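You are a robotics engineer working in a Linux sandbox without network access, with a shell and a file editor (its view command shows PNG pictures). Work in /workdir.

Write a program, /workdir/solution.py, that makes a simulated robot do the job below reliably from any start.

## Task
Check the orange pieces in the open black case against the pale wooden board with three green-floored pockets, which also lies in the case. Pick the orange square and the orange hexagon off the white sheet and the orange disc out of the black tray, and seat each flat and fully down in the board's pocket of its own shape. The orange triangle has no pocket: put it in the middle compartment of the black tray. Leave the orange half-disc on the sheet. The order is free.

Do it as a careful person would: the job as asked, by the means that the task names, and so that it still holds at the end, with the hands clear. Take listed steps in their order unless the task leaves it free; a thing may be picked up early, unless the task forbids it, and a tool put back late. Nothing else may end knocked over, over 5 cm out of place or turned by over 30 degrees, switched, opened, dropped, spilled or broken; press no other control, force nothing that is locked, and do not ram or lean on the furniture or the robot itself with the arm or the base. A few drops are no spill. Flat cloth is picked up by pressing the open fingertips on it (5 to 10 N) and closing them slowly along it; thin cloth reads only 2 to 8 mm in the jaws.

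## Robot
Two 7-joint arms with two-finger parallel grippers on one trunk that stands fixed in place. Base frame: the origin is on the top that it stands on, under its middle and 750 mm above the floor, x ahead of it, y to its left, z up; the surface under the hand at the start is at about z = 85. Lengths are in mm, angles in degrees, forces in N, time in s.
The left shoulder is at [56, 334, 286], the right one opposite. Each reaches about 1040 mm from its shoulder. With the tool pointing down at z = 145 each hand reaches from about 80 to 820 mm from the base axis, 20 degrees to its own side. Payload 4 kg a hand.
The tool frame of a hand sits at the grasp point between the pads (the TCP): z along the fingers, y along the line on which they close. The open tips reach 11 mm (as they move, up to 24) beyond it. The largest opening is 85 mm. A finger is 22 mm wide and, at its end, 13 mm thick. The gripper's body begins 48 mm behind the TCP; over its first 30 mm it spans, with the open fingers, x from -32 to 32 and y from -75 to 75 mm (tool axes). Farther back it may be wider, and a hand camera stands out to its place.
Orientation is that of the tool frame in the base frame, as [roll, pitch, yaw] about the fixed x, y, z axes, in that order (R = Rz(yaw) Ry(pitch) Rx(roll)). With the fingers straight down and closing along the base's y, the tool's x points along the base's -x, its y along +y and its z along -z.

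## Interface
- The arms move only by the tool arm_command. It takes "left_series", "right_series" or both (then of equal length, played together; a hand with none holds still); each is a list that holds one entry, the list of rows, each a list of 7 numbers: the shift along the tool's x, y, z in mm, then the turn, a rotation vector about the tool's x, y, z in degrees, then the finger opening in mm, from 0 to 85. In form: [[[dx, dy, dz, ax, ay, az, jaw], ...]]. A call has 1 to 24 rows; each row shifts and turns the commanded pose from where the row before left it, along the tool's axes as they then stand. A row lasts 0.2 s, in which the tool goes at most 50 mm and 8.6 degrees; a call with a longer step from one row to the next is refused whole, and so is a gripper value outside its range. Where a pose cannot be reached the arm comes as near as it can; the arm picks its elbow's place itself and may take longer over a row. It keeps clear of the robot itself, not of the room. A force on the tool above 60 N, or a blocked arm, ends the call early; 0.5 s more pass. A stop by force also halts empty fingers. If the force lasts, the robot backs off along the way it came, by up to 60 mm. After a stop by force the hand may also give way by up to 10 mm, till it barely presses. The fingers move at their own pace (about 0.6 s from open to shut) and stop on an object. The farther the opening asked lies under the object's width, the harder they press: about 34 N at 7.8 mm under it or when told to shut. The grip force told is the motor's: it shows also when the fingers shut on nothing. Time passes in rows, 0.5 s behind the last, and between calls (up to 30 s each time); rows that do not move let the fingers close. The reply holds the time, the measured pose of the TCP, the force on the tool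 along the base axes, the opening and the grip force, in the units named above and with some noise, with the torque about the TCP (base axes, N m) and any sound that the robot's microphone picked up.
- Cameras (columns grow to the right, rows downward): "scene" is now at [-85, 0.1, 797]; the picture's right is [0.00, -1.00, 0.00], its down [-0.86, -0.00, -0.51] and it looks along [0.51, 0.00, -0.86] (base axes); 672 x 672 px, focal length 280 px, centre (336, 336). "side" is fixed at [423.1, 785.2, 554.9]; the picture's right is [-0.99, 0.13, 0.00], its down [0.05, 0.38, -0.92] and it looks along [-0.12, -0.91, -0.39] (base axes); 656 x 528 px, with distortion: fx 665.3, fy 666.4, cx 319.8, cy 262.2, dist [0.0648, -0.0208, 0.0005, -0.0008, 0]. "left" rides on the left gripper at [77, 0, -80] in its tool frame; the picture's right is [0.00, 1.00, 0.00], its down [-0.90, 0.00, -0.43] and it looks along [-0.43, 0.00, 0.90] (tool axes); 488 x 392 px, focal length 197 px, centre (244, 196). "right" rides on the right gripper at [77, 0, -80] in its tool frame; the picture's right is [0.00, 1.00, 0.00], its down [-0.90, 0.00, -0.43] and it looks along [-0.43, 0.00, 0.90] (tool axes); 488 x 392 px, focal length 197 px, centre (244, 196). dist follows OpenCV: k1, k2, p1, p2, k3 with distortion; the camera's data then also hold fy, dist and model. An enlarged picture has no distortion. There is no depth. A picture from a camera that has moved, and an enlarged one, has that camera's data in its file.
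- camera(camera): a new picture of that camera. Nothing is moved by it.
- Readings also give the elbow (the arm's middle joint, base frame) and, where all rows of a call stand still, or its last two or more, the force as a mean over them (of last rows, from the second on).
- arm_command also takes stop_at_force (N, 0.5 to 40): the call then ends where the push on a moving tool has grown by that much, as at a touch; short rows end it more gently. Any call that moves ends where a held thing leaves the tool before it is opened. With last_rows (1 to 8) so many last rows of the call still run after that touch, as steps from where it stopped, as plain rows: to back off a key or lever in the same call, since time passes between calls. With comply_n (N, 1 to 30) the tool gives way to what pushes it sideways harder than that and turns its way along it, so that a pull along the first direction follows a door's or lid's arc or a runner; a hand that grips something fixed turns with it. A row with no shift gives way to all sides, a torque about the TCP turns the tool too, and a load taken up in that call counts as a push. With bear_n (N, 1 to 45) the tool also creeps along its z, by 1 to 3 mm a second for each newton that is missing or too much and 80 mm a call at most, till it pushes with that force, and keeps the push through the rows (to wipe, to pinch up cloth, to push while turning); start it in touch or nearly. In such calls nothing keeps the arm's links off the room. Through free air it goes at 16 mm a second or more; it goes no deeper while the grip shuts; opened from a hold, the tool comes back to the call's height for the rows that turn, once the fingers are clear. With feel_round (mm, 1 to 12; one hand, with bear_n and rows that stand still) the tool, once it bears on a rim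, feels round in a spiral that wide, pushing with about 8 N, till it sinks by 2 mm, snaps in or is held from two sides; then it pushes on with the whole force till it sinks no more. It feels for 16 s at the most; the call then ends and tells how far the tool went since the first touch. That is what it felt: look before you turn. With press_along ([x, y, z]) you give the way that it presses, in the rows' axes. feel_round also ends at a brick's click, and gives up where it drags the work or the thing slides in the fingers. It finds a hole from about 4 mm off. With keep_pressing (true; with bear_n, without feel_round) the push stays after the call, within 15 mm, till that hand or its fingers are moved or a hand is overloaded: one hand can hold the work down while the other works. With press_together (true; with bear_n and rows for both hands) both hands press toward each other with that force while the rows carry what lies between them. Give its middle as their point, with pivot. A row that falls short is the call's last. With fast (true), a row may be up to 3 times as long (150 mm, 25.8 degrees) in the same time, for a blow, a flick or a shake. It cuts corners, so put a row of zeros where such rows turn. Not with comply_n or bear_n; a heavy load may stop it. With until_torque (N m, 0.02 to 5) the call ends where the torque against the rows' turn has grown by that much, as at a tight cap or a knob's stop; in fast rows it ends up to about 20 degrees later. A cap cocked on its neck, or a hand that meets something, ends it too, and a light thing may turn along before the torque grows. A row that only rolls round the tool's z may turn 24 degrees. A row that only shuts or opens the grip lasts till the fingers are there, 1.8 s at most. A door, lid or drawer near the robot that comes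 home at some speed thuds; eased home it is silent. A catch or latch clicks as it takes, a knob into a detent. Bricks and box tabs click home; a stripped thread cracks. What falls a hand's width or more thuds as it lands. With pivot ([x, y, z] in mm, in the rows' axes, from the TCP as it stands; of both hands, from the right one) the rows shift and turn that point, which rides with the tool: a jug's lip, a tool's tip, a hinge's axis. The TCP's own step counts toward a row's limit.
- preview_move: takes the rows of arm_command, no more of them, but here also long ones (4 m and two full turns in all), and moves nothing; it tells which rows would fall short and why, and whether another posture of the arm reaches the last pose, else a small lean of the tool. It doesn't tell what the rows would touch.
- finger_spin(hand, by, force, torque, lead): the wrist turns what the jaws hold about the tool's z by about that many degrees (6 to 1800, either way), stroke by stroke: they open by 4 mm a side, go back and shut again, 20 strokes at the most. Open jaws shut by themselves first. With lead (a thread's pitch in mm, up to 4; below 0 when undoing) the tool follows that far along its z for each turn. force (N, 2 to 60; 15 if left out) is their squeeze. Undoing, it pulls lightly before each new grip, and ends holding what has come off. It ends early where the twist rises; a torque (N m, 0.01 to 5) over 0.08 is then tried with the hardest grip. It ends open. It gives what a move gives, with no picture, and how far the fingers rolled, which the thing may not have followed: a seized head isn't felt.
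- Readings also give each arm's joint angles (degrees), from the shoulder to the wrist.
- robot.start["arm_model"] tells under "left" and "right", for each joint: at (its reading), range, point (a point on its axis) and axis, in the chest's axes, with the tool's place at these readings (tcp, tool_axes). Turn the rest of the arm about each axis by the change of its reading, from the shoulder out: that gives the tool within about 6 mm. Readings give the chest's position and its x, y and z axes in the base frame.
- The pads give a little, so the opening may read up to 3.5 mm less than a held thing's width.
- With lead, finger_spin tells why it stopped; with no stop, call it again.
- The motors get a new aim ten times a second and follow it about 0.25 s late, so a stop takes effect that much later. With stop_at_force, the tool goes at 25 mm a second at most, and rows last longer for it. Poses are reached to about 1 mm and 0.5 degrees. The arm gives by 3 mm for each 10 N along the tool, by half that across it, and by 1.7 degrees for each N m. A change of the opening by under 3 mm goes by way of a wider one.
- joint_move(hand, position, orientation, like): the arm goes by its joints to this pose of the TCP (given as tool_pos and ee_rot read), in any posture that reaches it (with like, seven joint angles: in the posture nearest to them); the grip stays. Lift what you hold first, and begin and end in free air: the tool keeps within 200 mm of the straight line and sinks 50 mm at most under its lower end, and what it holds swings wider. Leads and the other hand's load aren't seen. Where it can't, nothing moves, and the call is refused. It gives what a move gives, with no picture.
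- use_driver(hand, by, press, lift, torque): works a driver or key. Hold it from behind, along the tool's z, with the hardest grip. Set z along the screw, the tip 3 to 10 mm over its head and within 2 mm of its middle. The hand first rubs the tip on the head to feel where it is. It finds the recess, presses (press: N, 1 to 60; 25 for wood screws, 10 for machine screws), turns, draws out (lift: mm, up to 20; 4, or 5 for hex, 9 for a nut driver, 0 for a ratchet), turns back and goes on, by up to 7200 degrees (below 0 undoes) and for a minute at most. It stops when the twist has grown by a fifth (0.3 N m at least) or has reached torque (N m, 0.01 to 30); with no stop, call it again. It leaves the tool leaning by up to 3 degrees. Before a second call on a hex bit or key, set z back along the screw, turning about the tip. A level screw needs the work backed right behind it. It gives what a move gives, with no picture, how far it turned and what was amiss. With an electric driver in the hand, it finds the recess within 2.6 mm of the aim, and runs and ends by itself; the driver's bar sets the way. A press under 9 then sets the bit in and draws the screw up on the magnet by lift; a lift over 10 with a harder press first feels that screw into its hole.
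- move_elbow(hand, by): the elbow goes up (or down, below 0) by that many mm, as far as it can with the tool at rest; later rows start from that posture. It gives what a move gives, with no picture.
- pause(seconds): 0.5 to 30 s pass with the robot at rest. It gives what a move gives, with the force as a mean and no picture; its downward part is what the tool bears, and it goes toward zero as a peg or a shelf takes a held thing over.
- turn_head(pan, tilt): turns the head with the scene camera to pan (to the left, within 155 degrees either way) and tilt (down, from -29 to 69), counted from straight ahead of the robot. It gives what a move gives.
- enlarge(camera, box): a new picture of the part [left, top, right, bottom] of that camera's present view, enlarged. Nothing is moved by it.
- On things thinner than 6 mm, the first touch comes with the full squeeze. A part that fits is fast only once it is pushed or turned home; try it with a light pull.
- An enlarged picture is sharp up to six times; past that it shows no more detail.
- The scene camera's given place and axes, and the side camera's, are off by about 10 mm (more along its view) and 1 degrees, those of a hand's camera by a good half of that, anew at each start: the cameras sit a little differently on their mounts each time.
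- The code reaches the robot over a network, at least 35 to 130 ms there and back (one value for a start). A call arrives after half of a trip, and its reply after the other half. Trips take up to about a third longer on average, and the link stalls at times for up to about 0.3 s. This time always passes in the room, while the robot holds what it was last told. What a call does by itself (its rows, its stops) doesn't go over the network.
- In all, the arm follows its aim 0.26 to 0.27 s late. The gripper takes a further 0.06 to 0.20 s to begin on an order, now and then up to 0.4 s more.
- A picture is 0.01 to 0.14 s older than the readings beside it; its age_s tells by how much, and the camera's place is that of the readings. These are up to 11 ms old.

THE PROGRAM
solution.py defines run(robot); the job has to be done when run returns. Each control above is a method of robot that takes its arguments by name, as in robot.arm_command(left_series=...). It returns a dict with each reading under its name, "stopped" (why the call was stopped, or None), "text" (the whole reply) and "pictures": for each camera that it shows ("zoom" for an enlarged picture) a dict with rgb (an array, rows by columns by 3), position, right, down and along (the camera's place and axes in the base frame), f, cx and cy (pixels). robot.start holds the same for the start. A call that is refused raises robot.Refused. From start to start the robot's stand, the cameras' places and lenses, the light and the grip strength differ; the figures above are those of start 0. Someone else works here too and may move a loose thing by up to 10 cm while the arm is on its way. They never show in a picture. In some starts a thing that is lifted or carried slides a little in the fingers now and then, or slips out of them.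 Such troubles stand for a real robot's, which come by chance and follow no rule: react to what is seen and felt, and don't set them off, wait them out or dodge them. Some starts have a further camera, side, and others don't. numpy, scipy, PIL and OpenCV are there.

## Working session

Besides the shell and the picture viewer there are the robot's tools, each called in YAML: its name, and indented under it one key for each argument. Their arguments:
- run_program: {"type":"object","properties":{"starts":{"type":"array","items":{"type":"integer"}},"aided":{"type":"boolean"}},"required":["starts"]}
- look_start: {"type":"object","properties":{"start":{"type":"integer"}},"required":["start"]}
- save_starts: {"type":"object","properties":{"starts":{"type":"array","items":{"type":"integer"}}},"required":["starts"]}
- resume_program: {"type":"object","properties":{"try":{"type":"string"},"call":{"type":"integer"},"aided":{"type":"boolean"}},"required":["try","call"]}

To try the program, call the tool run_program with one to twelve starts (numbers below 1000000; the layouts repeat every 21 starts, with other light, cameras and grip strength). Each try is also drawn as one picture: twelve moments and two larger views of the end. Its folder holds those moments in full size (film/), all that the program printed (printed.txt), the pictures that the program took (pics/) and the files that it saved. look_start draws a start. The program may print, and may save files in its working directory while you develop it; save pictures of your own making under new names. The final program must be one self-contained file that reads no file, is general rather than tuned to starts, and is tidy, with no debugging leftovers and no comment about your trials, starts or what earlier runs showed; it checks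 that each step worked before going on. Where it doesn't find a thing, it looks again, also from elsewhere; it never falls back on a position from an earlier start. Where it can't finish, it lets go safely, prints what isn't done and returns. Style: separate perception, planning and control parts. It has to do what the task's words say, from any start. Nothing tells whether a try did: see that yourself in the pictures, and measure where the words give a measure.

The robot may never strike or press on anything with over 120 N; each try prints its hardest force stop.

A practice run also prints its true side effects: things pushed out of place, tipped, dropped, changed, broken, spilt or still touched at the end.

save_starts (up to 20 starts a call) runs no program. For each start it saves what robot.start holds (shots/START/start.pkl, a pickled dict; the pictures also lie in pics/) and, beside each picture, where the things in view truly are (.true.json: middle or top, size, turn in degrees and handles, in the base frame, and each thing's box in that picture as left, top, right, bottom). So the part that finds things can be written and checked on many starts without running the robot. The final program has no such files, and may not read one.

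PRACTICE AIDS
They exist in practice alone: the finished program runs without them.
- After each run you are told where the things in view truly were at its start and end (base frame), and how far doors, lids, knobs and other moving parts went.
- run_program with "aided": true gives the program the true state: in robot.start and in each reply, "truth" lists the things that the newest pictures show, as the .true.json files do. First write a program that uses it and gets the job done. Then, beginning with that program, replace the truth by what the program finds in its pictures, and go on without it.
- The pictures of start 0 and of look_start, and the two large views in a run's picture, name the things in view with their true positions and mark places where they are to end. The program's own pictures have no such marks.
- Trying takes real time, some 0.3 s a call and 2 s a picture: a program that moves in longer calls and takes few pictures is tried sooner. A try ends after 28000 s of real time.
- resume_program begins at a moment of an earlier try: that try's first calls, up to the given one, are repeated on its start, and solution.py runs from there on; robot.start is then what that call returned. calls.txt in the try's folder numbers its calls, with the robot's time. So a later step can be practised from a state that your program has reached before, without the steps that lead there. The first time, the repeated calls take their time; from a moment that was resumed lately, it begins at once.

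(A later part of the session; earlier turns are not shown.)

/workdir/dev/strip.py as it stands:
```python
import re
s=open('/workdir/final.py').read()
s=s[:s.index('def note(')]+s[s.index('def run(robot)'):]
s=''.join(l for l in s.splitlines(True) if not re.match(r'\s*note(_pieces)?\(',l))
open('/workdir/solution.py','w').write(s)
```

```bash
cd /workdir && cat dev/build.sh && sh dev/build.sh final && wc -l solution.py && awk 'length>110' solution.py | wc -l && grep -n "note\|pickle\|open(" solution.py | head; python -m pyflakes solution.py 2>&1 | head; sed -n 1,290p solution.py
```

```text
#!/bin/sh
cd /workdir; cat src/[a-e]_*.py > final.py; if [ "$1" = final ]; then python3 dev/strip.py; else cat final.py dev/hook.py $1 > solution.py; fi; python3 -c "import solution"
1913 solution.py
0
python3.13: No module named pyflakes
"""Sort the orange pieces of a vision-trainer case with the left arm.

The square, the hexagon and the disc go into the pockets of the wooden board, the triangle goes
into the middle compartment of the tray, and the half-disc stays on the sheet.

The parts of the program: geometry, the equipment's dimensions, perception, planning, control,
and the job that ties them together. Lengths are in mm, angles in degrees, forces in N.
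"""
import functools
import heapq
import itertools
from dataclasses import dataclass, field, replace

import cv2
import numpy as np
from scipy.spatial.transform import Rotation

# ==================================================================================================
# Geometry
# ==================================================================================================

UP = np.array([0.0, 0.0, 1.0])


def rotation(vector):
    """The matrix of a rotation vector."""
    return cv2.Rodrigues(np.radians(np.array(vector, float)))[0]


def rotation_vector(matrix):
    return Rotation.from_matrix(matrix).as_rotvec(degrees=True)


def direction(angle):
    """The level unit vector at this angle from the x axis."""
    return np.array([np.cos(np.radians(angle)), np.sin(np.radians(angle)), 0.0])


def wrap(angle, period=360.0):
    return (angle + period / 2) % period - period / 2


def level_distance(a, b):
    return float(np.hypot(a[0] - b[0], a[1] - b[1]))


class Pose:
    """A frame: its origin and its axes (as columns) in the parent frame."""

    def __init__(self, at, axes=np.eye(3)):
        self.at = np.array(at, float)
        self.axes = np.array(axes, float)

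    @classmethod
    def level(cls, at, yaw=0.0):
        return cls(at, rotation(UP * yaw))

    @property
    def yaw(self):
        return float(np.degrees(np.arctan2(self.axes[1, 0], self.axes[0, 0])))

    @property
    def tilt(self):
        return float(np.degrees(np.arccos(np.clip(abs(self.axes[2, 2]), 0, 1))))

    def place(self, points):
        return np.asarray(points, float) @ self.axes.T + self.at

    def local(self, points):
        return (np.asarray(points, float) - self.at) @ self.axes

    def inverse(self):
        return Pose(-self.at @ self.axes, self.axes.T)

    def nudged(self, change):
        """Shifted by change[:3] and turned about its origin by change[3:6], in the parent's axes."""
        return Pose(self.at + change[:3], rotation(change[3:6]) @ self.axes)

    def __matmul__(self, other):
        return Pose(self.place(other.at), self.axes @ other.axes)


class Outline:
    """A convex polygon, given by its corners in anticlockwise order."""

    def __init__(self, corners):
        self.corners = np.array(corners, float)
        self.sides = np.roll(self.corners, -1, axis=0) - self.corners
        self.lengths = np.linalg.norm(self.sides, axis=1)
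        self.normals = self.sides[:, ::-1] * [1, -1] / self.lengths[:, None]
        self.offsets = (self.normals * self.corners).sum(axis=1)
        self.radius = float(np.linalg.norm(self.corners, axis=1).max())

    @classmethod
    def regular(cls, count, apothem):
        """A regular polygon with one side facing along x."""
        angles = (np.arange(count) + 0.5) * 2 * np.pi / count
        return cls(np.c_[np.cos(angles), np.sin(angles)] * apothem / np.cos(np.pi / count))

    @classmethod
    def box(cls, x0, x1, y0, y1):
        return cls([(x0, y0), (x1, y0), (x1, y1), (x0, y1)])

    @classmethod
    def rectangle(cls, length, width):
        return cls.box(-length / 2, length / 2, -width / 2, width / 2)

    @classmethod
    def half_round(cls, radius):
        angles = np.linspace(-np.pi / 2, np.pi / 2, 25)
        return cls(np.c_[np.cos(angles) - 0.5, np.sin(angles)] * radius)

    def shifted(self, x, y):
        return Outline(self.corners + [x, y])

    def frame(self, margin):
        """The corners (z = 0) of a box round the outline."""
        low, high = self.corners.min(axis=0) - margin, self.corners.max(axis=0) + margin
        return np.array([(x, y, 0) for x in (low[0], high[0]) for y in (low[1], high[1])])

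    def distance(self, points):
        """Signed distance of points from the outline, negative inside."""
        return (points[..., :2] @ self.normals.T - self.offsets).max(axis=-1)

    def ring(self, z=0.0):
        """The corners as points at this height."""
        return np.c_[self.corners, np.full(len(self.corners), z)]

    def rim(self, spacing):
        """Points along the outline (z = 0) with their outward normals, clear of sharp corners."""
        points, normals = [], []
        for corner, side, length, normal in zip(self.corners, self.sides, self.lengths, self.normals):
            count = max(1, round((length - 6) / spacing))
            margin = 3 / length if count > 1 else 0.5
            for share in np.linspace(margin, 1 - margin, count):
                points.append([*(corner + share * side), 0])
                normals.append([*normal, 0])
        return np.array(points), np.array(normals)


@dataclass
class Prism:
    """A solid: an outline drawn out from z = low to z = high in its own frame."""
    pose: Pose
    outline: Outline
    low: float
    high: float

    @classmethod
    def rod(cls, start, end, radius):
        span = np.subtract(end, start)
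        length = np.linalg.norm(span)
        axes = Rotation.align_vectors([span / length], [UP])[0].as_matrix()
        return cls(Pose(start, axes), Outline.regular(12, radius), 0.0, length)

    def carried_by(self, frame):
        return replace(self, pose=frame @ self.pose)

    def distance(self, points):
        local = self.pose.local(points)
        across = self.outline.distance(local)
        along = np.maximum(self.low - local[..., 2], local[..., 2] - self.high)
        outside = np.hypot(np.maximum(across, 0), np.maximum(along, 0))
        return outside + np.minimum(np.maximum(across, along), 0)


# ==================================================================================================
# The equipment: shapes and sizes. Where each thing lies comes from the pictures.
# ==================================================================================================

@dataclass(frozen=True)
class Kind:
    """A kind of piece. It looks the same after a turn by `period` (0: after any turn)."""
    name: str
    outline: Outline = field(compare=False)
    period: float
    pocket: Outline = field(default=None, compare=False)
    pocket_y: float = 0.0


SQUARE = Kind("square", Outline.regular(4, 20.5), 90, Outline.regular(4, 22.45), 70)
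DISC = Kind("disc", Outline.regular(48, 20.5), 0, Outline.regular(48, 22.4), 0)
HEXAGON = Kind("hexagon", Outline.regular(6, 19.0), 60, Outline.regular(6, 20.8), -70)
TRIANGLE = Kind("triangle", Outline.regular(3, 10.55), 120)
HALF_DISC = Kind("half-disc", Outline.half_round(21.5), 360)
KINDS = (SQUARE, HEXAGON, DISC, TRIANGLE, HALF_DISC)
TO_MOVE = (SQUARE, HEXAGON, TRIANGLE, DISC)
THICKNESS = 5.0

# The frame of a piece, the board, the sheet or the tray lies in the middle of its top.
DECK_Z = 85.0
SHEET, SHEET_HEIGHT = Outline.rectangle(235, 230), 3.0
BOARD, BOARD_HEIGHT, POCKET_DEPTH = Outline.rectangle(80, 210), 9.7, 3.7
POCKETS = {kind: kind.pocket.shifted(0, kind.pocket_y) for kind in KINDS if kind.pocket}
TRAY, TRAY_HEIGHT, TRAY_DEPTH = Outline.rectangle(94, 224), 32.0, 29.0
COMPARTMENTS = [Outline.rectangle(88, 71.4).shifted(0, y) for y in (-73.8, 0, 73.8)]
TRAY_WALLS = ([Outline.rectangle(3, 224).shifted(x, 0) for x in (-45.5, 45.5)]
              + [Outline.rectangle(94, 2.6).shifted(0, y) for y in (-110.7, -36.9, 36.9, 110.7)])


def _upright(outline, low, high):
    return Prism(Pose((0, 0, 0)), outline, low, high)


def _column(x, y, radius, low, high):
    return _upright(Outline.regular(16, radius).shifted(x, y), low, high)


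# The fixed parts of the case, in the frame of the sheet.
CASE_INSIDE = Outline.box(-214, 221, -190, 360)
BEHIND_SHEET = Outline.box(115, 221, -190, 145)                       # where the tray has room
_CABLE = [(60, -25, 429), (60, -31, 404), (50, -47, 346), (44, -57, 322), (36, -80, 292),
          (28, -112, 263), (5, -140, 230)]
TALL_PARTS = [
    _column(0, 0, 46, 393, 410),                                      # ring light
    _column(0, 0, 16, 385, 393),                                      # lens
    _upright(Outline.box(-30, 60, -28, 28), 410, 500),                # camera
    _upright(Outline.box(-15, 15, -150, 0), 394, 480),                # its brackets
    _column(0, -150, 25, -3, 480),                                    # post, with foot and clamp
    _column(22, -173, 25, 250, 330),                                  # dimmer
    *(Prism.rod(a, b, 4) for a, b in zip(_CABLE, _CABLE[1:])),        # the camera's cable
    Prism(Pose((230, 0, 19), rotation((0, 14, 0))), Outline.box(8, 80, -195, 365), -20, 450),  # lid
    *(Prism(Pose((230, 0, 19), rotation((0, 14, 0))), Outline.box(0, 80, *span), low, 450)
      for span, low in (((-195, -170), -20), ((340, 365), -20), ((-195, 365), 425))),  # its rim
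]
LOW_PARTS = [
    _upright(Outline.box(-235, -214, -205, 375), -90, 20),            # walls
    _upright(Outline.box(221, 250, -205, 375), -90, 31),
    _upright(Outline.box(-235, 250, -205, -188), -90, 20),
    _upright(Outline.box(-235, 250, 358, 375), -90, 20),
    _upright(Outline.box(90, 192, 143, 295), -3, 36),                 # controller and its plug
    _upright(Outline.box(-50, 60, 250, 400), -3, 45),                 # leads
    _column(-161, -146, 20, -3, 30),                                  # stop button
    _upright(Outline.box(10, 221, -190, -128), -3, 45),               # cables of the post
]

PAD_HALF_WIDTH, FINGER_THICKNESS = 11.0, 13.5


def tip_reach(gap):
    """How far the fingertips reach beyond the TCP."""
    return float(np.interp(gap, [0, 32.5, 41.2, 48.4, 55, 70.5, 85.5],
                           [23.9, 23.3, 22.3, 21.2, 19.85, 16.25, 10.7]))


def tip_depth(gap, lean):
    """How far the lowest corner of the fingertips lies below the TCP."""
    lean = np.radians(lean)
    return tip_reach(gap) * np.cos(lean) + PAD_HALF_WIDTH * abs(np.sin(lean))


def _finger_section(gap, back, across):
    """Points on both fingers, this far behind their ends. `across` holds x and the way out from the pad."""
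    return np.array([(x, side * (gap / 2 + out * FINGER_THICKNESS), tip_reach(gap) - back)
                     for side in (-1, 1) for x, out in across])


@functools.lru_cache(maxsize=256)
def tip_points(gap):
    """Points round the fingers' ends, in the tool's frame, so close that no wall fits between them."""
    edge = [(x, out) for x in np.linspace(-PAD_HALF_WIDTH, PAD_HALF_WIDTH, 10) for out in (0, 1)]
    ends = [(x, out) for x in (-PAD_HALF_WIDTH, PAD_HALF_WIDTH) for out in np.arange(1, 6) / 6]
    return _finger_section(gap, 0, edge + ends)


@functools.lru_cache(maxsize=256)
def finger_points(gap):
    """Points all over the fingers, in the tool's frame."""
    sections = [(9, (0, 1)), (19, (0, 1)), (29, (0, 1.2)), (40, (0, 1, 2)), (52, (1, 2.4)), (75, (2.4,))]
    xs = np.linspace(-PAD_HALF_WIDTH, PAD_HALF_WIDTH, 5)
    return np.vstack([tip_points(gap)] + [_finger_section(gap, back, list(itertools.product(xs, outs)))
                                          for back, outs in sections])


# The hand above the fingers, with its cameras, as balls (x, y, z, radius) in the tool's frame.
HAND_BALLS = np.array([*((0, 0, z, 46) for z in range(-95, -290, -35)), (0, -35, -75, 30),
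                       (0, 35, -75, 30), (85, 0, -88, 24), (-50, 0, -100, 26), (62, -20, -165, 32),
                       (62, 20, -165, 32)], float)


# ==================================================================================================
# Perception
# ==================================================================================================

GAMMA = 1.8
EDGE_NOISE, EDGE_TOLERANCE = 0.5, 0.45
FLAT, FLAT_ALLOWANCE = 0.3, 0.08


def _hue_and_saturation(rgb):
```

```bash
cd /workdir && cat src/b_perception.py
```

```text
# ==================================================================================================
# Perception
# ==================================================================================================

GAMMA = 1.8
EDGE_NOISE, EDGE_TOLERANCE = 0.5, 0.45
FLAT, FLAT_ALLOWANCE = 0.3, 0.08


def _hue_and_saturation(rgb):
    hsv = cv2.cvtColor(rgb, cv2.COLOR_RGB2HSV)
    return hsv[..., 0], hsv[..., 1], hsv[..., 2]


def is_orange(rgb):
    hue, saturation, value = _hue_and_saturation(rgb)
    return (hue > 15) & (hue < 50) & (saturation > 0.66) & (value > 45)


def is_wood(rgb):
    hue, saturation, value = _hue_and_saturation(rgb)
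    return (hue > 20) & (hue < 62) & (saturation > 0.17) & (saturation < 0.66) & (value > 55)


def is_white(rgb):
    _, _, value = _hue_and_saturation(rgb)
    return (value > 0.55 * np.percentile(value, 95)) & ~is_wood(rgb)


class Picture:
    """A picture with its camera. `mount` corrects the camera's place, axes and focal length."""

    def __init__(self, shot, mount=np.zeros(7)):
        self.light = cv2.GaussianBlur((shot["rgb"] / np.float32(255)) ** GAMMA, (0, 0), 0.6)
        given = Pose(shot["position"], np.array([shot["right"], shot["down"], shot["along"]]).T)
        self.camera = given @ Pose(mount[:3], rotation(mount[3:6]))
        self.focal = shot["f"] * (1 + mount[6] / 100)
        self.centre = np.array([shot["cx"], shot["cy"]]) - 0.5
        self.size = np.array(self.light.shape[1::-1])
        self.covered = np.zeros(self.light.shape[:2], np.uint8)

    def cover(self, points):
        """Marks the convex body with these corners as being in the way."""
        cv2.fillConvexPoly(self.covered, cv2.convexHull(np.round(self.pixels(points)).astype(np.int32)), 1)

    def pixels(self, points):
        local = self.camera.local(points)
        return self.centre + self.focal * local[..., :2] / np.maximum(local[..., 2:], 1e-3)

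    def seen_at_height(self, point, z):
        """Where the line of sight to a point passes this height."""
        line = point - self.camera.at
        return self.camera.at + line * (z - self.camera.at[2]) / line[2]

    def pixel_size(self, point):
        return float(np.linalg.norm(point - self.camera.at) / self.focal)

    def shows(self, points):
        pixels = self.pixels(points)
        return ((pixels >= 0) & (pixels <= self.size - 1)).all(axis=-1)

    def shows_freely(self, points):
        columns, rows = np.clip(self.pixels(points), 0, self.size - 1).round().astype(int).T
        return self.shows(points) & (self.covered[rows, columns] == 0)

    def colours(self, points):
        """The colours at a 2-D array of points."""
        pixels = np.clip(self.pixels(points), -9, 9999).astype(np.float32)
        return 255 * cv2.remap(self.light, pixels, None, cv2.INTER_LINEAR) ** (1 / GAMMA)


class PlanView:
    """A picture redrawn true to scale on the xy plane of a frame, out to `reach` from its origin."""

    def __init__(self, picture, plane, reach, step):
        ticks = np.arange(-round(reach / step), round(reach / step) + 1) * step
        self.plane, self.step = plane, step
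        self.points = plane.place(np.dstack([*np.meshgrid(ticks, ticks), np.zeros((len(ticks),) * 2)]))
        self.rgb = picture.colours(self.points)
        self.seen = picture.shows(self.points)

    def _best_fit(self, evidence, stencil, distance, radius, yaws):
        """The pose in the plane at which a stencil, drawn from a shape's signed distance, scores highest."""
        half = int(radius / self.step) + 1
        evidence = np.atleast_3d(evidence) * self.seen[..., None]
        evidence = np.pad(evidence.astype(np.float32), [(half, half), (half, half), (0, 0)])
        ticks = np.arange(-half, half + 1) * self.step
        grid = np.stack(np.meshgrid(ticks, ticks), -1)
        best = (None, -np.inf)
        for yaw in yaws:
            weights = stencil(distance(grid @ rotation(UP * yaw)[:2, :2])).astype(np.float32)
            _, score, _, (column, row) = cv2.minMaxLoc(cv2.matchTemplate(evidence, weights, cv2.TM_CCORR))
            if score > best[1]:
                best = (Pose(self.points[row, column], self.plane.axes @ rotation(UP * yaw)), score)
        return best

    def match_colour(self, colour, distance, radius, bands, yaws):
        """Where a shape has this colour in a band inside its edge and lacks it in a band outside.

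        Gives the pose and a score, which is 1 for a perfect fit.
        """
        def stencil(depth):
            inner, outer = (depth <= 0) & (depth > -bands[0]), (depth > 0) & (depth < bands[1])
            return (inner / inner.sum() - outer / outer.sum()) / 2

        return self._best_fit(2.0 * colour(self.rgb) - 1, stencil, distance, radius + bands[1], yaws)

    def match_shade(self, distance, radius, yaws):
        """Where it gets lighter, however faintly, on leaving a shape. Gives the pose and a score."""
        shade = np.log(cv2.GaussianBlur(self.rgb.mean(axis=2), (0, 0), 0.8) + 8)
        rise = np.dstack(np.gradient(shade, self.step))
        rise /= np.linalg.norm(rise, axis=2, keepdims=True) + 0.04

        def stencil(depth):
            band = np.exp(-(depth / self.step) ** 2)
            return np.dstack(np.gradient(depth, self.step)) * (band / band.sum())[..., None]

        return self._best_fit(rise, stencil, distance, radius + 3, yaws)


@dataclass
class Face:
    """The flat top of a thing: its edges, its colour, and how deep its sides of that colour are."""
    points: np.ndarray
    normals: np.ndarray
    distance: callable
    colour: callable
    channel: tuple
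    depth: float = 0.0


def _board_distance(points):
    pockets = np.min([pocket.distance(points) for pocket in POCKETS.values()], axis=0)
    return np.maximum(BOARD.distance(points), -pockets)


def _compartment_distance(points):
    return np.min([compartment.distance(points) for compartment in COMPARTMENTS], axis=0)


def _board_face():
    points, normals = zip(*(pocket.rim(4) for pocket in POCKETS.values()))
    return Face(np.vstack(points), -np.vstack(normals), _board_distance, is_wood, (1, 0, 0))


BOARD_FACE = _board_face()
SHEET_FACE = Face(*SHEET.rim(8), SHEET.distance, is_white, (0, 0, 1))
PIECE_FACES = {kind: Face(*kind.outline.rim(2), kind.outline.distance, is_orange, (1, 0, -1), THICKNESS)
               for kind in KINDS}


def find_edges(picture, face, pose, reach):
    """Pixels at which the face ends, sought within `reach` of where `pose` puts its edges."""
    sight = pose.local(picture.camera.at) - face.points
    side_widths = np.clip(face.depth * (sight * face.normals).sum(axis=1) / sight[:, 2], 0, 8)
    step = min(reach / 15, picture.pixel_size(pose.at) / 2)
    width = int(max(2.5 * picture.pixel_size(pose.at), 0.5) / step)  # a fall takes a few pixels
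    steps = np.arange(-reach - 1, reach + 0.5 + side_widths.max(), step)
    tracks = pose.place(face.points[:, None] + face.normals[:, None] * steps[:, None])
    colours = picture.colours(tracks)
    profile = cv2.blur(colours ** GAMMA @ np.float32(face.channel), (3, 1))
    earlier = profile[:, np.maximum(np.arange(len(steps)) - width, 0)]
    fallen = (profile < 0.78 ** GAMMA * earlier) & (steps < reach + 0.5 + side_widths[:, None])
    first = fallen.argmax(axis=1)
    usable = (picture.shows(tracks).all(axis=1) & picture.shows_freely(pose.place(face.points))
              & (first > 2) & face.colour(colours[:, :4].mean(axis=1, keepdims=True))[:, 0])
    near = np.abs(np.arange(1, len(steps)) - first[:, None]) <= width
    fall = (np.maximum(-np.diff(profile, axis=1), 0) ** 2 * near)[usable]
    middles = (tracks[usable, 1:] + tracks[usable, :-1]) / 2
    return picture.pixels((middles * fall[..., None]).sum(axis=1) / fall.sum(axis=1, keepdims=True))


def edge_errors(camera, rays, face, pose, bias=0.0):
    """How far from the face's edge each ray (in the camera's axes) passes. Where a side shows,
    the edge that was found may be the side's upper or its lower one."""
    origin, rays = pose.local(camera.at), rays @ camera.axes.T @ pose.axes
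    upper = face.distance(origin - rays * origin[2] / rays[:, 2:]) - bias
    if not face.depth:
        return upper
    lower = face.distance(origin - rays * (origin[2] + face.depth) / rays[:, 2:]) - bias
    return np.where((lower < upper) & (np.abs(lower) < np.abs(upper)), lower, upper)


def _rays(picture, pixels, zoom=1.0):
    return np.c_[(pixels - picture.centre) / (picture.focal * zoom), np.ones(len(pixels))]


def adjust(errors, values, spread, scale, rounds=6):
    """Values that make the errors small, heedless of errors far beyond `scale`, and that stay
    within about `spread` of zero where the errors say little."""
    for _ in range(rounds):
        now = errors(values)
        slopes = np.array([errors(values + step) - now for step in np.diag(spread) / 1000]).T * 1000
        weights = 1 / (1 + (now / scale) ** 2) ** 2 / EDGE_NOISE ** 2
        normal = slopes.T * weights @ slopes + np.eye(len(values))
        values = values - spread * np.linalg.solve(normal, slopes.T * weights @ now + values / spread)
    return values


def fit_face(pictures, face, pose, height=1.0, tilt=0.05, reaches=(4, 2, 1)):
    """Refine a face's pose on its edges; its height and tilt are known to about the given amounts.

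    Gives the pose and, as its support, the share of the edges that agree with it.
    """
    spread = np.array([20, 20, height, tilt, tilt, 20, 0.3])
    pixel = [p.pixel_size(pose.at) for p in pictures]
    change, support = np.zeros(7), 0.0
    for reach in reaches:
        rays = [_rays(p, find_edges(p, face, pose.nudged(change), reach)) for p in pictures]
        if sum(map(len, rays)) < 12:
            return pose, 0.0

        def errors(trial):
            """The last value allows for blur, which moves all edges in or out by part of a pixel."""
            moved = pose.nudged(trial)
            return np.concatenate([edge_errors(p.camera, r, face, moved, trial[6] * size)
                                   for p, r, size in zip(pictures, rays, pixel)])

        change = adjust(errors, change, spread, 0.6 * reach)
        in_view = [max(p.shows_freely(pose.nudged(change).place(face.points)).mean(), 0.55) for p in pictures]
        support = np.sum(np.abs(errors(change)) < EDGE_TOLERANCE) / (len(face.points) * sum(in_view))
    return pose.nudged(change), float(support)


def find_sheet(picture, near, reach):
    """The white sheet's rough pose on the level of `near`, or None. Its frame is also that of the case."""
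    view = PlanView(picture, Pose(near), reach + SHEET.radius, 3.0)
    pose, score = view.match_colour(is_white, SHEET.distance, SHEET.radius, (20, 12), np.arange(-44, 45, 2))
    return pose if score > 0.5 else None


def find_board(picture, near, reach):
    """The board's rough pose on the level of `near`, from its colour and its pockets, or None."""
    view = PlanView(picture, Pose(near), reach + BOARD.radius, 3.0)
    pose, score = view.match_colour(is_wood, BOARD.distance, BOARD.radius, (14, 8), np.arange(-90, 90, 4))
    if score < 0.35:
        return None
    yaws = np.add.outer([0, 180], np.arange(-3, 4, 1.5)).ravel()
    view = PlanView(picture, pose, BOARD.radius + 10, 1.5)
    return view.match_colour(is_wood, _board_distance, BOARD.radius, (5, 5), yaws)[0]


def find_tray(picture, near, reach):
    """The tray's pose, from its rim, which is lighter than the walls below it, or None."""
    view = PlanView(picture, near, reach + TRAY.radius, 1.2)
    pose, _ = view.match_shade(_compartment_distance, TRAY.radius, np.arange(-15, 16))
    view = PlanView(picture, pose, TRAY.radius, 0.7)
    pose, score = view.match_shade(_compartment_distance, TRAY.radius, np.arange(-2, 3) / 3)
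    return pose if score > 0.45 and picture.shows(pose.place(TRAY.ring())).all() else None


def orange_patches(picture, near, reach):
    """The orange patches of a piece's size on the level of `near`: their middles and half widths."""
    view = PlanView(picture, Pose(near), reach, 1.5)
    _, _, stats, middles = cv2.connectedComponentsWithStats(is_orange(view.rgb).astype(np.uint8))
    return [(view.points[round(row), round(column)], max(width, height) * view.step / 2)
            for (_, _, width, height, area), (column, row) in zip(stats[1:], middles[1:])
            if 120 < area * view.step ** 2 < 6000]


def _match_piece(picture, kind, plane, reach):
    view = PlanView(picture, plane, reach, 0.8)
    return view.match_colour(is_orange, kind.outline.distance, kind.outline.radius, (6, 3),
                             np.arange(0, kind.period or 1, 6))


def refit_piece(picture, kind, pose, height, tilt):
    """A piece that should be at about this pose, from one picture: its pose and its support.

    One picture tells little of height and tilt, so they are given up only on clear evidence.
    """
    face = replace(PIECE_FACES[kind], channel=(1, -1, -1))  # sets shaded orange off against lit wood
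    kept, free = (fit_face([picture], face, pose, *spread, (5, 3, 2, 1))
                  for spread in ((height, tilt), (2, 10)))
    return free if free[1] > kept[1] + 0.15 else kept


def fit_piece(pictures, kind, pose, resting_height):
    """A piece's pose and its support, from the pictures that show it well.

    It is taken to lie flat on what is under it, unless another pose fits its edges clearly better.
    """
    face = PIECE_FACES[kind]
    good = [p for p in pictures if p.shows_freely(pose.place(face.points)).mean() > 0.9
            and fit_face([p], face, pose, 2, 3)[1] > 0.55]
    if not good:
        return pose, 0.0
    free, support = fit_face(good, face, pose, 5, 8 if len(good) > 1 else 3, (4, 3, 2, 1))
    resting = good[0].seen_at_height(free.at, resting_height(free.at))
    flat = fit_face(good, face, Pose.level(resting, free.yaw), 0.15)
    return flat if flat[1] > support - FLAT_ALLOWANCE else (free, support)


def find_pieces(pictures, near, reach, resting_height):
    """The pieces that lie about level, as {kind: pose}, and the patches that none of them explains."""
    fits, patches = [], []
    for picture in pictures[::-1]:
        for middle, size in orange_patches(picture, near, reach):
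            patches.append(middle)
            sure = {kind: pose for support, kind, pose in fits if support > 0.85}
            if size < 28 and any(level_distance(middle, pose.at) < 8 for pose in sure.values()):
                continue
            for kind in (kind for kind in KINDS if kind not in sure):
                pose, score = _match_piece(picture, kind, Pose(middle), size + 12)
                if score > 0.4:
                    pose, support = fit_piece(pictures, kind, pose, resting_height)
                    fits.append((support, kind, pose))
    pieces = {}
    for support, kind, pose in sorted(fits, key=lambda fit: -fit[0]):
        if support > 0.6 and all(level_distance(pose.at, other.at) > 14 for other in pieces.values()):
            pieces.setdefault(kind, pose)
    return pieces, [middle for middle in patches
                    if all(level_distance(middle, pose.at) > 14 for pose in pieces.values())]


def _silhouette(picture, pose, kind):
    """The outline of a piece in a picture, in pixels."""
    corners = pose.place(np.r_[kind.outline.ring(), kind.outline.ring(-THICKNESS)])
    return Outline(cv2.convexHull(np.float32(picture.pixels(corners)))[:, 0])


def _patch_border(picture, near, others):
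    """Pixels round the orange patch nearest to a point, but for those that belong to the other pieces."""
    orange = is_orange(255 * picture.light ** (1 / GAMMA)).astype(np.uint8)
    orange = cv2.morphologyEx(orange, cv2.MORPH_OPEN, np.ones((3, 3)))
    size, aim, borders = picture.pixel_size(near), picture.pixels(near), []
    for contour in cv2.findContours(orange, cv2.RETR_EXTERNAL, cv2.CHAIN_APPROX_NONE)[0]:
        border = contour[:, 0].astype(float)
        for kind, pose in others.items():
            border = border[_silhouette(picture, pose, kind).distance(border) * size > 1.5]
        if len(border) * size > 35:
            borders.append(border[::len(border) // 60 + 1])
    return min(borders, key=lambda border: np.linalg.norm(border.mean(axis=0) - aim), default=None)


def _triangulate(views):
    """The point nearest to the lines of sight through the middles of the pictures' pixels."""
    matrix, sums = np.zeros((3, 3)), np.zeros(3)
    for picture, pixels in views:
        line = picture.camera.axes @ _rays(picture, pixels).mean(axis=0)
        across = np.eye(3) - np.outer(line, line) / (line @ line)
        matrix, sums = matrix + across, sums + across @ picture.camera.at
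    return np.linalg.lstsq(matrix, sums, rcond=None)[0]


def find_leaning_piece(pictures, kind, near, others):
    """A piece at any tilt, from its outline in two or more pictures: its pose and its support."""
    views = [(picture, _patch_border(picture, near, others)) for picture in pictures]
    views = [(picture, border) for picture, border in views if border is not None]
    middle = _triangulate(views)
    if len(views) < 2 or np.linalg.norm(middle - near) > 70:
        return Pose(near), 0.0

    def errors(pose):
        return np.concatenate([_silhouette(picture, pose, kind).distance(border) * picture.pixel_size(middle)
                               for picture, border in views])

    def refined(pose, scale):
        spread = np.array([6, 6, 6, 15, 15, 15])
        return pose.nudged(adjust(lambda change: errors(pose.nudged(change)), np.zeros(6), spread, scale, 3))

    def support(pose):
        return float(np.mean(np.abs(errors(pose)) < 0.6))

    poses = [Pose(middle, rotation(direction(axis) * tilt)) @ Pose.level(UP * THICKNESS / 2, turn)
             for tilt in (15, 40, 65, 88) for axis in range(0, 360, 30)
             for turn in np.arange(0, kind.period or 1, 30)]
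    for count, scale in (30, 4), (10, 2), (4, 0.8):
        poses.sort(key=lambda pose: np.abs(errors(pose)).mean())
        poses = [refined(pose, scale) for pose in poses[:count]]
    best = max(poses, key=support)
    upper_face = best if best.axes[2, 2] > 0 else best @ Pose(-UP * THICKNESS, np.diag([1, -1, -1]))
    return upper_face, support(best)


def calibrate(shots, board):
    """Adjust the hand camera's mount and the board's pose until all pictures agree on the pockets.

    Gives the mount, the board's pose and each picture's share of agreeing edges.
    """
    given = [Picture(shot) for shot in shots]
    fits = [fit_face([picture], BOARD_FACE, find_board(picture, board.at, 40) or board, 20, 3, (5, 3, 1.5))
            for picture in given]
    if sum(support > 0.4 for _, support in fits) < 3:
        return np.zeros(7), board, [0.0] * len(shots)
    marks = BOARD.rim(100)[0]

    def rough_errors(trial):
        mount, pose = Pose(trial[:3], rotation(trial[3:6])), board.nudged(trial[7:])
        return np.concatenate([(p.camera @ mount).local(pose.place(marks)) - p.camera.local(seen.place(marks))
                               for p, (seen, support) in zip(given, fits) if support > 0.4]).ravel()

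    def errors(trial):
        mount, pose = Pose(trial[:3], rotation(trial[3:6])), board.nudged(trial[7:])
        return [edge_errors(p.camera @ mount, _rays(p, pixels, 1 + trial[6] / 100), BOARD_FACE, pose)
                for p, pixels in zip(given, edges)]

    spread, values = np.array([10, 10, 10, 2, 2, 2, 0.3, 50, 50, 4, 0.03, 0.03, 20]), np.zeros(13)
    for scale in (100, 5):
        values = adjust(rough_errors, values, spread, scale, 3)
    for reach in (4, 2, 1):
        edges = [find_edges(Picture(shot, values[:7]), BOARD_FACE, board.nudged(values[7:]), reach)
                 for shot in shots]
        values = adjust(lambda trial: np.concatenate(errors(trial)), values, spread, 0.6 * reach, 3)
    supports = [np.sum(np.abs(e) < EDGE_TOLERANCE) / len(BOARD_FACE.points) for e in errors(values)]
    return values[:7], board.nudged(values[7:]), supports


def reading_offset(shots, tools):
    """By how much the hand camera's given places lie off the frame of the tool's readings."""
    terms = np.vstack([np.c_[tool.axes, np.eye(3)] for tool in tools] + [[0, 0, 0, 0, 0, 0.5]])
    spans = [shot["position"] - tool.at for shot, tool in zip(shots, tools)]
    return np.linalg.lstsq(terms, np.concatenate([*spans, [0]]), rcond=None)[0][3:]


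class Cameras:
    """Takes pictures, and corrects those of the hand camera."""

    def __init__(self, robot, tool):
        self.robot = robot
        self.whole = Picture(robot.start["pictures"]["left"])
        self.in_tool = tool.inverse() @ self.whole.camera
        self.mount, self.offset = np.zeros(7), np.zeros(3)

    def scene(self):
        return Picture(self.robot.camera(camera="scene")["pictures"]["scene"])

    def hand_shot(self, tool, points):
        """What the hand camera sees of these points, as large as they fit."""
        self.whole.camera = tool @ self.in_tool @ Pose(self.mount[:3], rotation(self.mount[3:6]))
        pixels, size = np.clip(self.whole.pixels(points), 0, self.whole.size), self.whole.size
        extent = size * np.clip(np.max(np.ptp(pixels, axis=0) / size), 1 / 6, 1)
        corner = np.clip((pixels.min(axis=0) + pixels.max(axis=0) - extent) / 2, 0, size - extent)
        box = [int(round(edge)) for edge in (*corner, *(corner + extent))]
        return self.robot.enlarge(camera="left", box=box)["pictures"]["zoom"]

    def corrected(self, shot, tool, gap):
        """A hand camera's shot as a picture in which the fingers' ends are marked."""
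        picture = Picture({**shot, "position": shot["position"] - self.offset}, self.mount)
        fingers = finger_points(gap - 2)
        fingers = fingers[fingers[:, 2] > tip_reach(gap) - 35]
        for side in (-1, 1):
            picture.cover(tool.place(fingers[fingers[:, 1] * side > 0]))
        return picture
```

```bash
cd /workdir && cat src/d_control.py; sed -n 325,398p src/c_planning.py
```

```text
# ==================================================================================================
# Control
# ==================================================================================================

OPEN = 85.0
SQUEEZES = (2.0, 3.5, 6.5)  # by how much the opening asked for lies under a piece's width
HOLD_FORCE = 1.2
MAX_ROWS = 24
TOUCH_FORCE, DRAG_FORCE, GUARD_FORCE = 3.0, 4.0, 10.0


class Hand:
    """Moves one arm and keeps its latest readings."""

    def __init__(self, robot, name):
        self.robot = robot
        self.name = name
        self.reading = robot.start
        self.jaw = OPEN
        self.squeezing = False

    @property
    def pose(self):
        axes = Rotation.from_euler("xyz", self.reading[f"{self.name}_ee_rot"], degrees=True).as_matrix()
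        return Pose(self.reading[f"{self.name}_tool_pos"], axes)

    @property
    def aim(self):
        return Aim.of(self.pose)

    @property
    def joints(self):
        return np.array(self.reading[f"{self.name}_joint angles"])

    @property
    def gap(self):
        return self.reading[f"{self.name}_finger_gap"]

    @property
    def grip_force(self):
        return self.reading[f"{self.name}_gripper_force"]

    @property
    def holding(self):
        return self.squeezing and self.grip_force > HOLD_FORCE

    def _call(self, control, **arguments):
        """Calls a control; gives the reason why it was stopped, if it was."""
        try:
            self.reading = getattr(self.robot, control)(**arguments)
        except self.robot.Refused as refusal:
            raise Trouble(f"{control} was refused: {refusal}") from refusal
        return self.reading["stopped"]

    def _play(self, poses, **options):
        """Takes the tool from where it is through the poses, one row each."""
        steps = [a.inverse() @ b for a, b in zip([self.pose, *poses], poses)]
        rows = [[*map(float, step.at), *map(float, rotation_vector(step.axes)), float(self.jaw)]
                for step in steps]
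        for first in range(0, len(rows), MAX_ROWS):
            series = {f"{self.name}_series": [rows[first:first + MAX_ROWS]]}
            stopped = self._call("arm_command", **series, **options)
            if stopped:
                return stopped
        return None

    def follow(self, corners, pace=25.0, **options):
        """Goes along straight lines from corner to corner, easing in and out of each."""
        aims = []
        for a, b in zip([self.aim, *corners], corners):
            count = len(a.steps_to(b, pace, 5.0))
            ramp = np.minimum(np.arange(count + 2), np.arange(count + 2)[::-1]).clip(max=1) + 1.0
            if np.linalg.norm(b.at - a.at) + abs(b.heading - a.heading) + abs(b.lean - a.lean) > 0.1:
                aims += [a.towards(b, share) for share in np.cumsum(ramp) / ramp.sum()]
        stopped = self._play([aim.pose for aim in aims + corners[-1:]], **options)
        if stopped:
            raise Trouble(f"the {self.name} arm was stopped: {stopped}")
        if np.linalg.norm(self.pose.at - corners[-1].at) > 8:
            raise Trouble(f"the {self.name} arm fell short of its aim")

    def shift(self, by, pace=4.0, wait=0, **options):
        """Shifts the tool without turning it, after `wait` still rows; gives the reason of any stop."""
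        start, count = self.pose, int(np.linalg.norm(by) / pace) + 1
        shares = [0] * wait + list(np.linspace(0, 1, count + 1)[1:])
        return self._play([Pose(start.at + by * share, start.axes) for share in shares], **options)

    def miss(self, aim):
        """How far the fingertips would have to shift to be where the aim puts them."""
        tip = UP * tip_reach(self.gap)
        return aim.pose.place(tip) - self.pose.place(tip)

    def settle(self, aim, tolerance):
        """Comes down on an aim until the fingertips are within the tolerance of it sideways."""
        self.follow([aim], 6.0, stop_at_force=GUARD_FORCE)
        for _ in range(8):
            miss = self.miss(aim)
            if np.hypot(*miss[:2]) < tolerance:
                return
            self.shift(miss)

    def touch_down(self, depth):
        """Lowers the tool until it touches; gives whether it did within this depth."""
        return bool(self.shift(-UP * depth, 1.5, stop_at_force=TOUCH_FORCE))

    def drag(self, by):
        """Shifts the tool while it presses lightly on what it touches, and eases off again."""
        self.shift(by, 3.0, wait=5, bear_n=DRAG_FORCE, stop_at_force=GUARD_FORCE)
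        self.shift(UP * 3)

    def grip(self, jaw):
        self.jaw, self.squeezing = float(np.clip(jaw, 0, OPEN)), False
        self._play([self.pose])

    def squeeze(self, width):
        """Closes the fingers on a thing of this width; gives whether they hold it. They press
        no harder than they have to, as a hard pinch flings a light piece if it slips."""
        for squeeze in SQUEEZES:
            self.grip(width - squeeze)
            self.squeezing = True
            if self.grip_force > 2.5 * HOLD_FORCE:
                return self.gap < width + 3
        return False

    def raise_elbow(self, by):
        if self._call("move_elbow", hand=self.name, by=by):
            raise Trouble("the elbow was stopped")

    def take_posture(self, arm, goal):
        """Goes to a posture in stages, all joints turning evenly."""
        start = self.joints
        for joints in np.linspace(start, goal, int(np.abs(goal - start).max() / 45) + 2)[1:]:
            bend = joints[Arm.SHOULDER]
            joints[Arm.SHOULDER] = np.copysign(max(abs(bend), LEAST_BEND), bend)
            tool = arm.frames(joints)[0]
            angles = Rotation.from_matrix(tool.axes).as_euler("xyz", degrees=True)
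            stopped = self._call("joint_move", hand=self.name, position=tool.at.tolist(),
                                 orientation=angles.tolist(), like=joints.tolist())
            if stopped or np.abs(self.joints - joints).max() > 30:
                raise Trouble(f"the arm did not reach its posture ({stopped or 'it took another'})")
        """The stops of a clear way to the goal, if need be back by the trail of earlier stops.
        Before each leg the elbow is swung back out."""
        start, solids = Aim.of(self.arm.frames(joints)[0]), self.scene.solids()
        low = min(start.at[2], goal.at[2])
        places = [self.scene.sheet.place((x, y, 0)) for x, y in STATIONS]
        stations = [self._outwards(start), self._outwards(goal)] + [
            replace(aim, at=place) for place in places for aim in (start, start.towards(goal, 0.5), goal)]
        stations = [aim.at_height(low) for aim in stations] + list(trail)
        available = min(self.arm_room([joints], solids), self.aim_room(goal, solids)) - 1
        for margin in ARM_MARGIN, ARM_MARGIN / 2:
            stops = self._search(joints, [goal, *stations], gap, load, min(margin, max(available, 0)))
            if stops:
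                return stops
        raise NoWay("no clear way for the arm")

    def _search(self, joints, stations, gap, load, margin):
        """The shortest way to the first of the stations by way of the others, or None."""
        def effort(a, b):
            return level_distance(a.at, b.at) + 2 * np.hypot(a.heading - b.heading, a.lean - b.lean)

        queue, order, closed, solids = [], itertools.count(), set(), self.scene.solids()

        def branch_out(spent, posture, stops):
            here = Aim.of(self.arm.frames(posture)[0])
            for index, station in enumerate(stations):
                cost = spent + effort(here, station) + 30
                guess = cost + effort(station, stations[0]) + 30 * bool(index)
                heapq.heappush(queue, (guess, next(order), cost, index, posture, stops))

        branch_out(0.0, joints, [])
        for _ in range(SEARCH_LIMIT):
            while queue and queue[0][3] in closed:
                heapq.heappop(queue)
            if not queue:
                break
            _, _, spent, index, posture, stops = heapq.heappop(queue)
            station = self.hover(stations[index], gap, load) if index else stations[0]
            if index and self.aim_room(station, solids) < margin:
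                closed.add(index)
                continue
            more, posture = self._passage(posture, station, gap, load, margin)
            if more and not index:
                return stops + more
            if more:
                closed.add(index)
                branch_out(spent, posture, stops + more)
        return None

    def _passage(self, joints, goal, gap, load, margin):
        """The stops of the direct way to the goal, if it is clear, and the posture at its end."""
        stops = Aim.of(self.arm.frames(joints)[0]).steps_to(goal, 240, 60)
        stops = [self.hover(aim, gap, load) for aim in stops[:-1]] + [goal]
        for stop in stops:
            room, _, joints = self.leg(self.elbow_out(joints), stop, gap, load)
            if room < margin:
                return None, None
        return stops, joints

    def doorstep(self, start, goal, gap, load):
        """The stop low over the sheet on a carry into or out of the tray, or None. By way of it
        the load is high up only over the tray's wall, and passes no gap that it could be lost in."""
        scene = self.scene
        if scene.in_tray(start.at) == scene.in_tray(goal.at):
            return None
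        inner, outer = (start, goal) if scene.in_tray(start.at) else (goal, start)
        inner_y, outer_y = scene.tray.local([inner.at, outer.at])[:, 1]
        at = scene.tray.place((-DOORSTEP, np.clip(outer_y, inner_y, inner_y + 30), -TRAY_DEPTH))
        for lean in np.arange(inner.lean, min(LEANS) - 3, -5):
            stop = self.hover(Aim(at, inner.heading, lean), gap, load, 7)
            if self.aim_room(stop.shifted(UP * TRAY_DEPTH), scene.solids()) > ARM_MARGIN + 3:
                return stop
        return None

    def _outwards(self, aim):
```

run_program:
  starts: [73,74,75,76,77,78,79,80,81,82,83,84]
  aided: false

```text
start 73: the program ran to its end; ended at 298 s after 180 calls; force stops 0; side effects: none; picture: runs/024_start73/film.png
truly, at the start (base frame, mm): triangle piece middle [460.0, 105.0, 91.0], turned -90.0 degrees; sorting tray middle compartment top [568.0, 52.0, 88.0], turned -90.0 degrees; square piece middle [381.0, 75.0, 91.0], turned -123.0 degrees; shape board square pocket top [229.0, 140.0, 91.0], turned -90.0 degrees; disc piece middle [571.0, 119.0, 92.0], turned -90.0 degrees; shape board disc pocket top [229.0, 70.0, 91.0], turned -90.0 degrees; hexagon piece middle [349.0, -10.0, 91.0], turned -90.0 degrees; shape board hexagon pocket top [229.0, 0.0, 91.0], turned -90.0 degrees; dimmer knob middle [439.0, -127.0, 377.0], turned to 180.0 degrees (shut 0.0, open 270.0); light dimmer middle [422.0, -123.0, 377.0], turned to 0.0 degrees (shut 0.0, open 50.0); focus ring middle [400.0, 50.0, 526.0], turned to 0.0 degrees (shut -60.0, open 60.0); case monitor middle [708.0, 126.0, 318.0], turned to -0.0 degrees (shut 0.0, open 24.0); black thumb screw middle [378.0, -99.0, 104.0], turned to -0.0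 degrees (shut 0.0, open 180.0); black sorting tray middle [568.0, 52.0, 101.0], turned -90.0 degrees; semicircle piece middle [437.0, 26.0, 91.0], turned 37.0 degrees; wooden shape board middle [229.0, 70.0, 90.0], turned -90.0 degrees
truly, at the end (base frame, mm): triangle piece middle [567.0, 47.0, 92.0], turned -89.0 degrees; sorting tray middle compartment top [567.0, 52.0, 88.0], turned -90.0 degrees; square piece middle [229.0, 140.0, 94.0], turned 180.0 degrees; shape board square pocket top [229.0, 140.0, 91.0], turned -90.0 degrees; disc piece middle [230.0, 70.0, 94.0], turned -31.0 degrees; shape board disc pocket top [229.0, 70.0, 91.0], turned -90.0 degrees; hexagon piece middle [229.0, 0.0, 94.0], turned -89.0 degrees; shape board hexagon pocket top [229.0, 0.0, 91.0], turned -90.0 degrees; barrel plug middle [374.0, 322.0, 91.0], turned -93.0 degrees; ribbon cable middle [428.0, 330.0, 92.0], turned to 0.0 degrees (shut -70.0, open 70.0); black supply lead middle [390.0, 376.0, 111.0]; red supply lead middle [385.0, 377.0, 109.0]; ribbon cable middle [421.0, 386.0, 119.0], turned to 0.0 degrees (shut -70.0, open 70.0); ribbon cable middle [436.0, 376.0, 107.0], turned to -0.0 degrees (shut -70.0, open 70.0); light dimmer middle [422.0, -123.0, 377.0], turned to 0.0 degrees (shut 0.0, open 50.0); ribbon cable middle [450.0, 421.0, 121.0], turned to 0.0 degrees (shut -70.0, open 70.0)
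truly, parts that move: dimmer knob turns from 0 (shut) to 270 (open) degrees: 180 at the start, 180 to 180 on the way, 180 at the end; light dimmer turns from 0 (shut) to 50 (open) degrees: 0 at the start, 0 to 0 on the way, 0 at the end; focus ring turns from -60 (shut) to 60 (open) degrees: 0 at the start, 0 to 0 on the way, 0 at the end; case monitor turns from 0 (shut) to 24 (open) degrees: -0 at the start, -0 to -0 on the way, -0 at the end; black thumb screw turns from 0 (shut) to 180 (open) degrees: -0 at the start, -0 to -0 on the way, -0 at the end; ribbon cable turns from -70 (shut) to 70 (open) degrees: 0 at the start, 0 to 0 on the way, 0 at the end; ribbon cable turns from -70 (shut) to 70 (open) degrees: 0 at the start, 0 to 0 on the way, 0 at the end; ribbon cable turns from -70 (shut) to 70 (open) degrees: -0 at the start, -0 to -0 on the way, -0 at the end
Looking again: the hexagon is not where it was expected.
Done: all four pieces are in place, and the half-disc is on the sheet.

start 74: the program ran to its end; ended at 290 s after 185 calls; force stops 0; side effects: none; picture: runs/024_start74/film.png
truly, at the start (base frame, mm): triangle piece middle [460.0, 55.0, 91.0], turned -90.0 degrees; sorting tray middle compartment top [568.0, 2.0, 88.0], turned -90.0 degrees; square piece middle [381.0, 25.0, 91.0], turned -123.0 degrees; shape board square pocket top [229.0, 90.0, 91.0], turned -90.0 degrees; disc piece middle [571.0, 69.0, 92.0], turned -90.0 degrees; shape board disc pocket top [229.0, 20.0, 91.0], turned -90.0 degrees; hexagon piece middle [349.0, -60.0, 91.0], turned -90.0 degrees; shape board hexagon pocket top [229.0, -50.0, 91.0], turned -90.0 degrees; dimmer knob middle [439.0, -177.0, 377.0], turned to 180.0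 degrees (shut 0.0, open 270.0); light dimmer middle [422.0, -173.0, 377.0], turned to 0.0 degrees (shut 0.0, open 50.0); focus ring middle [400.0, 0.0, 526.0], turned to 0.0 degrees (shut -60.0, open 60.0); ribbon cable middle [428.0, 280.0, 92.0], turned to 0.0 degrees (shut -70.0, open 70.0); ribbon cable middle [421.0, 336.0, 119.0], turned to 0.0 degrees (shut -70.0, open 70.0); barrel plug middle [374.0, 272.0, 91.0], turned -93.0 degrees; black supply lead middle [390.0, 326.0, 111.0]; ribbon cable middle [436.0, 326.0, 107.0], turned to -0.0 degrees (shut -70.0, open 70.0)
truly, at the end (base frame, mm): triangle piece middle [567.0, -4.0, 92.0], turned -89.0 degrees; sorting tray middle compartment top [568.0, 2.0, 88.0], turned -90.0 degrees; square piece middle [228.0, 91.0, 94.0], turned 90.0 degrees; shape board square pocket top [229.0, 90.0, 91.0], turned -90.0 degrees; disc piece middle [228.0, 19.0, 94.0], turned -31.0 degrees; shape board disc pocket top [229.0, 20.0, 91.0], turned -90.0 degrees; hexagon piece middle [228.0, -51.0, 94.0], turned -90.0 degrees; shape board hexagon pocket top [229.0, -50.0, 91.0], turned -90.0 degrees; barrel plug middle [374.0, 272.0, 91.0], turned -93.0 degrees; ribbon cable middle [428.0, 280.0, 92.0], turned to 0.0 degrees (shut -70.0, open 70.0); black supply lead middle [390.0, 326.0, 111.0]; red supply lead middle [385.0, 327.0, 109.0]; ribbon cable middle [421.0, 336.0, 119.0], turned to 0.0 degrees (shut -70.0, open 70.0); ribbon cable middle [436.0, 326.0, 107.0], turned to -0.0 degrees (shut -70.0, open 70.0); dimmer knob middle [439.0, -177.0, 377.0], turned to 180.0 degrees (shut 0.0, open 270.0); light dimmer middle [422.0, -173.0, 377.0], turned to 0.0 degrees (shut 0.0, open 50.0)
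truly, parts that move: dimmer knob turns from 0 (shut) to 270 (open) degrees: 180 at the start, 180 to 180 on the way, 180 at the end; light dimmer turns from 0 (shut) to 50 (open) degrees: 0 at the start, 0 to 0 on the way, 0 at the end; focus ring turns from -60 (shut) to 60 (open) degrees: 0 at the start, 0 to 0 on the way, 0 at the end; ribbon cable turns from -70 (shut) to 70 (open) degrees: 0 at the start, 0 to 0 on the way, 0 at the end; ribbon cable turns from -70 (shut) to 70 (open) degrees: 0 at the start, 0 to 0 on the way, 0 at the end; ribbon cable turns from -70 (shut) to 70 (open) degrees: -0 at the start, -0 to -0 on the way, -0 at the end; carrying handle turns from 0 (shut) to 90 (open) degrees: -0 at the start, -0 to -0 on the way, -0 at the end; left latch lever turns from 0 (shut) to 110 (open) degrees: -0 at the start, -0 to -0 on the way, -0 at the end
Looking again: the square is not where it was expected.
Done: all four pieces are in place, and the half-disc is on the sheet.

start 75: the program ran to its end; ended at 368 s after 235 calls; force stops 0; side effects: orange triangle tipped; picture: runs/024_start75/film.png
truly, at the start (base frame, mm): triangle piece middle [510.0, 55.0, 91.0], turned -90.0 degrees; sorting tray middle compartment top [618.0, 2.0, 88.0], turned -90.0 degrees; square piece middle [431.0, 25.0, 91.0], turned -123.0 degrees; shape board square pocket top [279.0, 90.0, 91.0], turned -90.0 degrees; disc piece middle [621.0, 69.0, 92.0], turned -90.0 degrees; shape board disc pocket top [279.0, 20.0, 91.0], turned -90.0 degrees; hexagon piece middle [399.0, -60.0, 91.0], turned -90.0 degrees; shape board hexagon pocket top [279.0, -50.0, 91.0], turned -90.0 degrees; light dimmer middle [472.0, -173.0,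 377.0], turned to 0.0 degrees (shut 0.0, open 50.0); focus ring middle [450.0, 0.0, 526.0], turned to 0.0 degrees (shut -60.0, open 60.0); barrel plug middle [424.0, 272.0, 91.0], turned -93.0 degrees; black supply lead middle [440.0, 326.0, 111.0]; red supply lead middle [435.0, 327.0, 109.0]; ribbon cable middle [471.0, 336.0, 119.0], turned to 0.0 degrees (shut -70.0, open 70.0); ribbon cable middle [478.0, 280.0, 92.0], turned to 0.0 degrees (shut -70.0, open 70.0); ribbon cable middle [486.0, 326.0, 107.0], turned to -0.0 degrees (shut -70.0, open 70.0)
truly, at the end (base frame, mm): triangle piece middle [632.0, -8.0, 92.0], turned -150.0 degrees; sorting tray middle compartment top [619.0, 2.0, 88.0], turned -90.0 degrees; square piece middle [279.0, 89.0, 94.0], turned -180.0 degrees; shape board square pocket top [279.0, 90.0, 91.0], turned -90.0 degrees; disc piece middle [280.0, 20.0, 94.0], turned -45.0 degrees; shape board disc pocket top [279.0, 20.0, 91.0], turned -90.0 degrees; hexagon piece middle [279.0, -50.0, 94.0], turned -90.0 degrees; shape board hexagon pocket top [279.0, -50.0, 91.0], turned -90.0 degrees; barrel plug middle [424.0, 272.0, 91.0], turned -93.0 degrees; ribbon cable middle [478.0, 280.0, 92.0], turned to 0.0 degrees (shut -70.0, open 70.0); black supply lead middle [440.0, 326.0, 111.0]; red supply lead middle [435.0, 327.0, 109.0]; ribbon cable middle [471.0, 336.0, 119.0], turned to 0.0 degrees (shut -70.0, open 70.0); ribbon cable middle [486.0, 326.0, 107.0], turned to -0.0 degrees (shut -70.0, open 70.0); ribbon cable middle [500.0, 371.0, 121.0], turned to 0.0 degrees (shut -70.0, open 70.0); light dimmer middle [472.0, -173.0, 377.0], turned to 0.0 degrees (shut 0.0, open 50.0)
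truly, parts that move: light dimmer turns from 0 (shut) to 50 (open) degrees: 0 at the start, 0 to 0 on the way, 0 at the end; focus ring turns from -60 (shut) to 60 (open) degrees: 0 at the start, 0 to 0 on the way, 0 at the end; ribbon cable turns from -70 (shut) to 70 (open) degrees: 0 at the start, 0 to 0 on the way, 0 at the end; ribbon cable turns from -70 (shut) to 70 (open) degrees: 0 at the start, 0 to 0 on the way, 0 at the end; ribbon cable turns from -70 (shut) to 70 (open) degrees: -0 at the start, -0 to -0 on the way, -0 at the end; ribbon cable turns from -70 (shut) to 70 (open) degrees: 0 at the start, 0 to 0 on the way, 0 at the end; carrying handle turns from 0 (shut) to 90 (open) degrees: -0 at the start, -0 to -0 on the way, -0 at the end; right latch lever turns from 0 (shut) to 110 (open) degrees: -0 at the start, -0 to -0 on the way, -0 at the end
Looking again: the left arm was stopped: stopped in row 11 (left hand): the held thing left the tool; the commanded pose is now the measured one.
Looking again: the left arm was stopped: stopped in row 9 (left hand): the held thing left the tool; the commanded pose is now the measured one.
Looking again: the left arm was stopped: stopped in row 11 (left hand): the held thing left the tool; the commanded pose is now the measured one.
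Done: all four pieces are in place, and the half-disc is on the sheet.

start 76: the program ran to its end; ended at 262 s after 159 calls; force stops 0; side effects: none; picture: runs/024_start76/film.png
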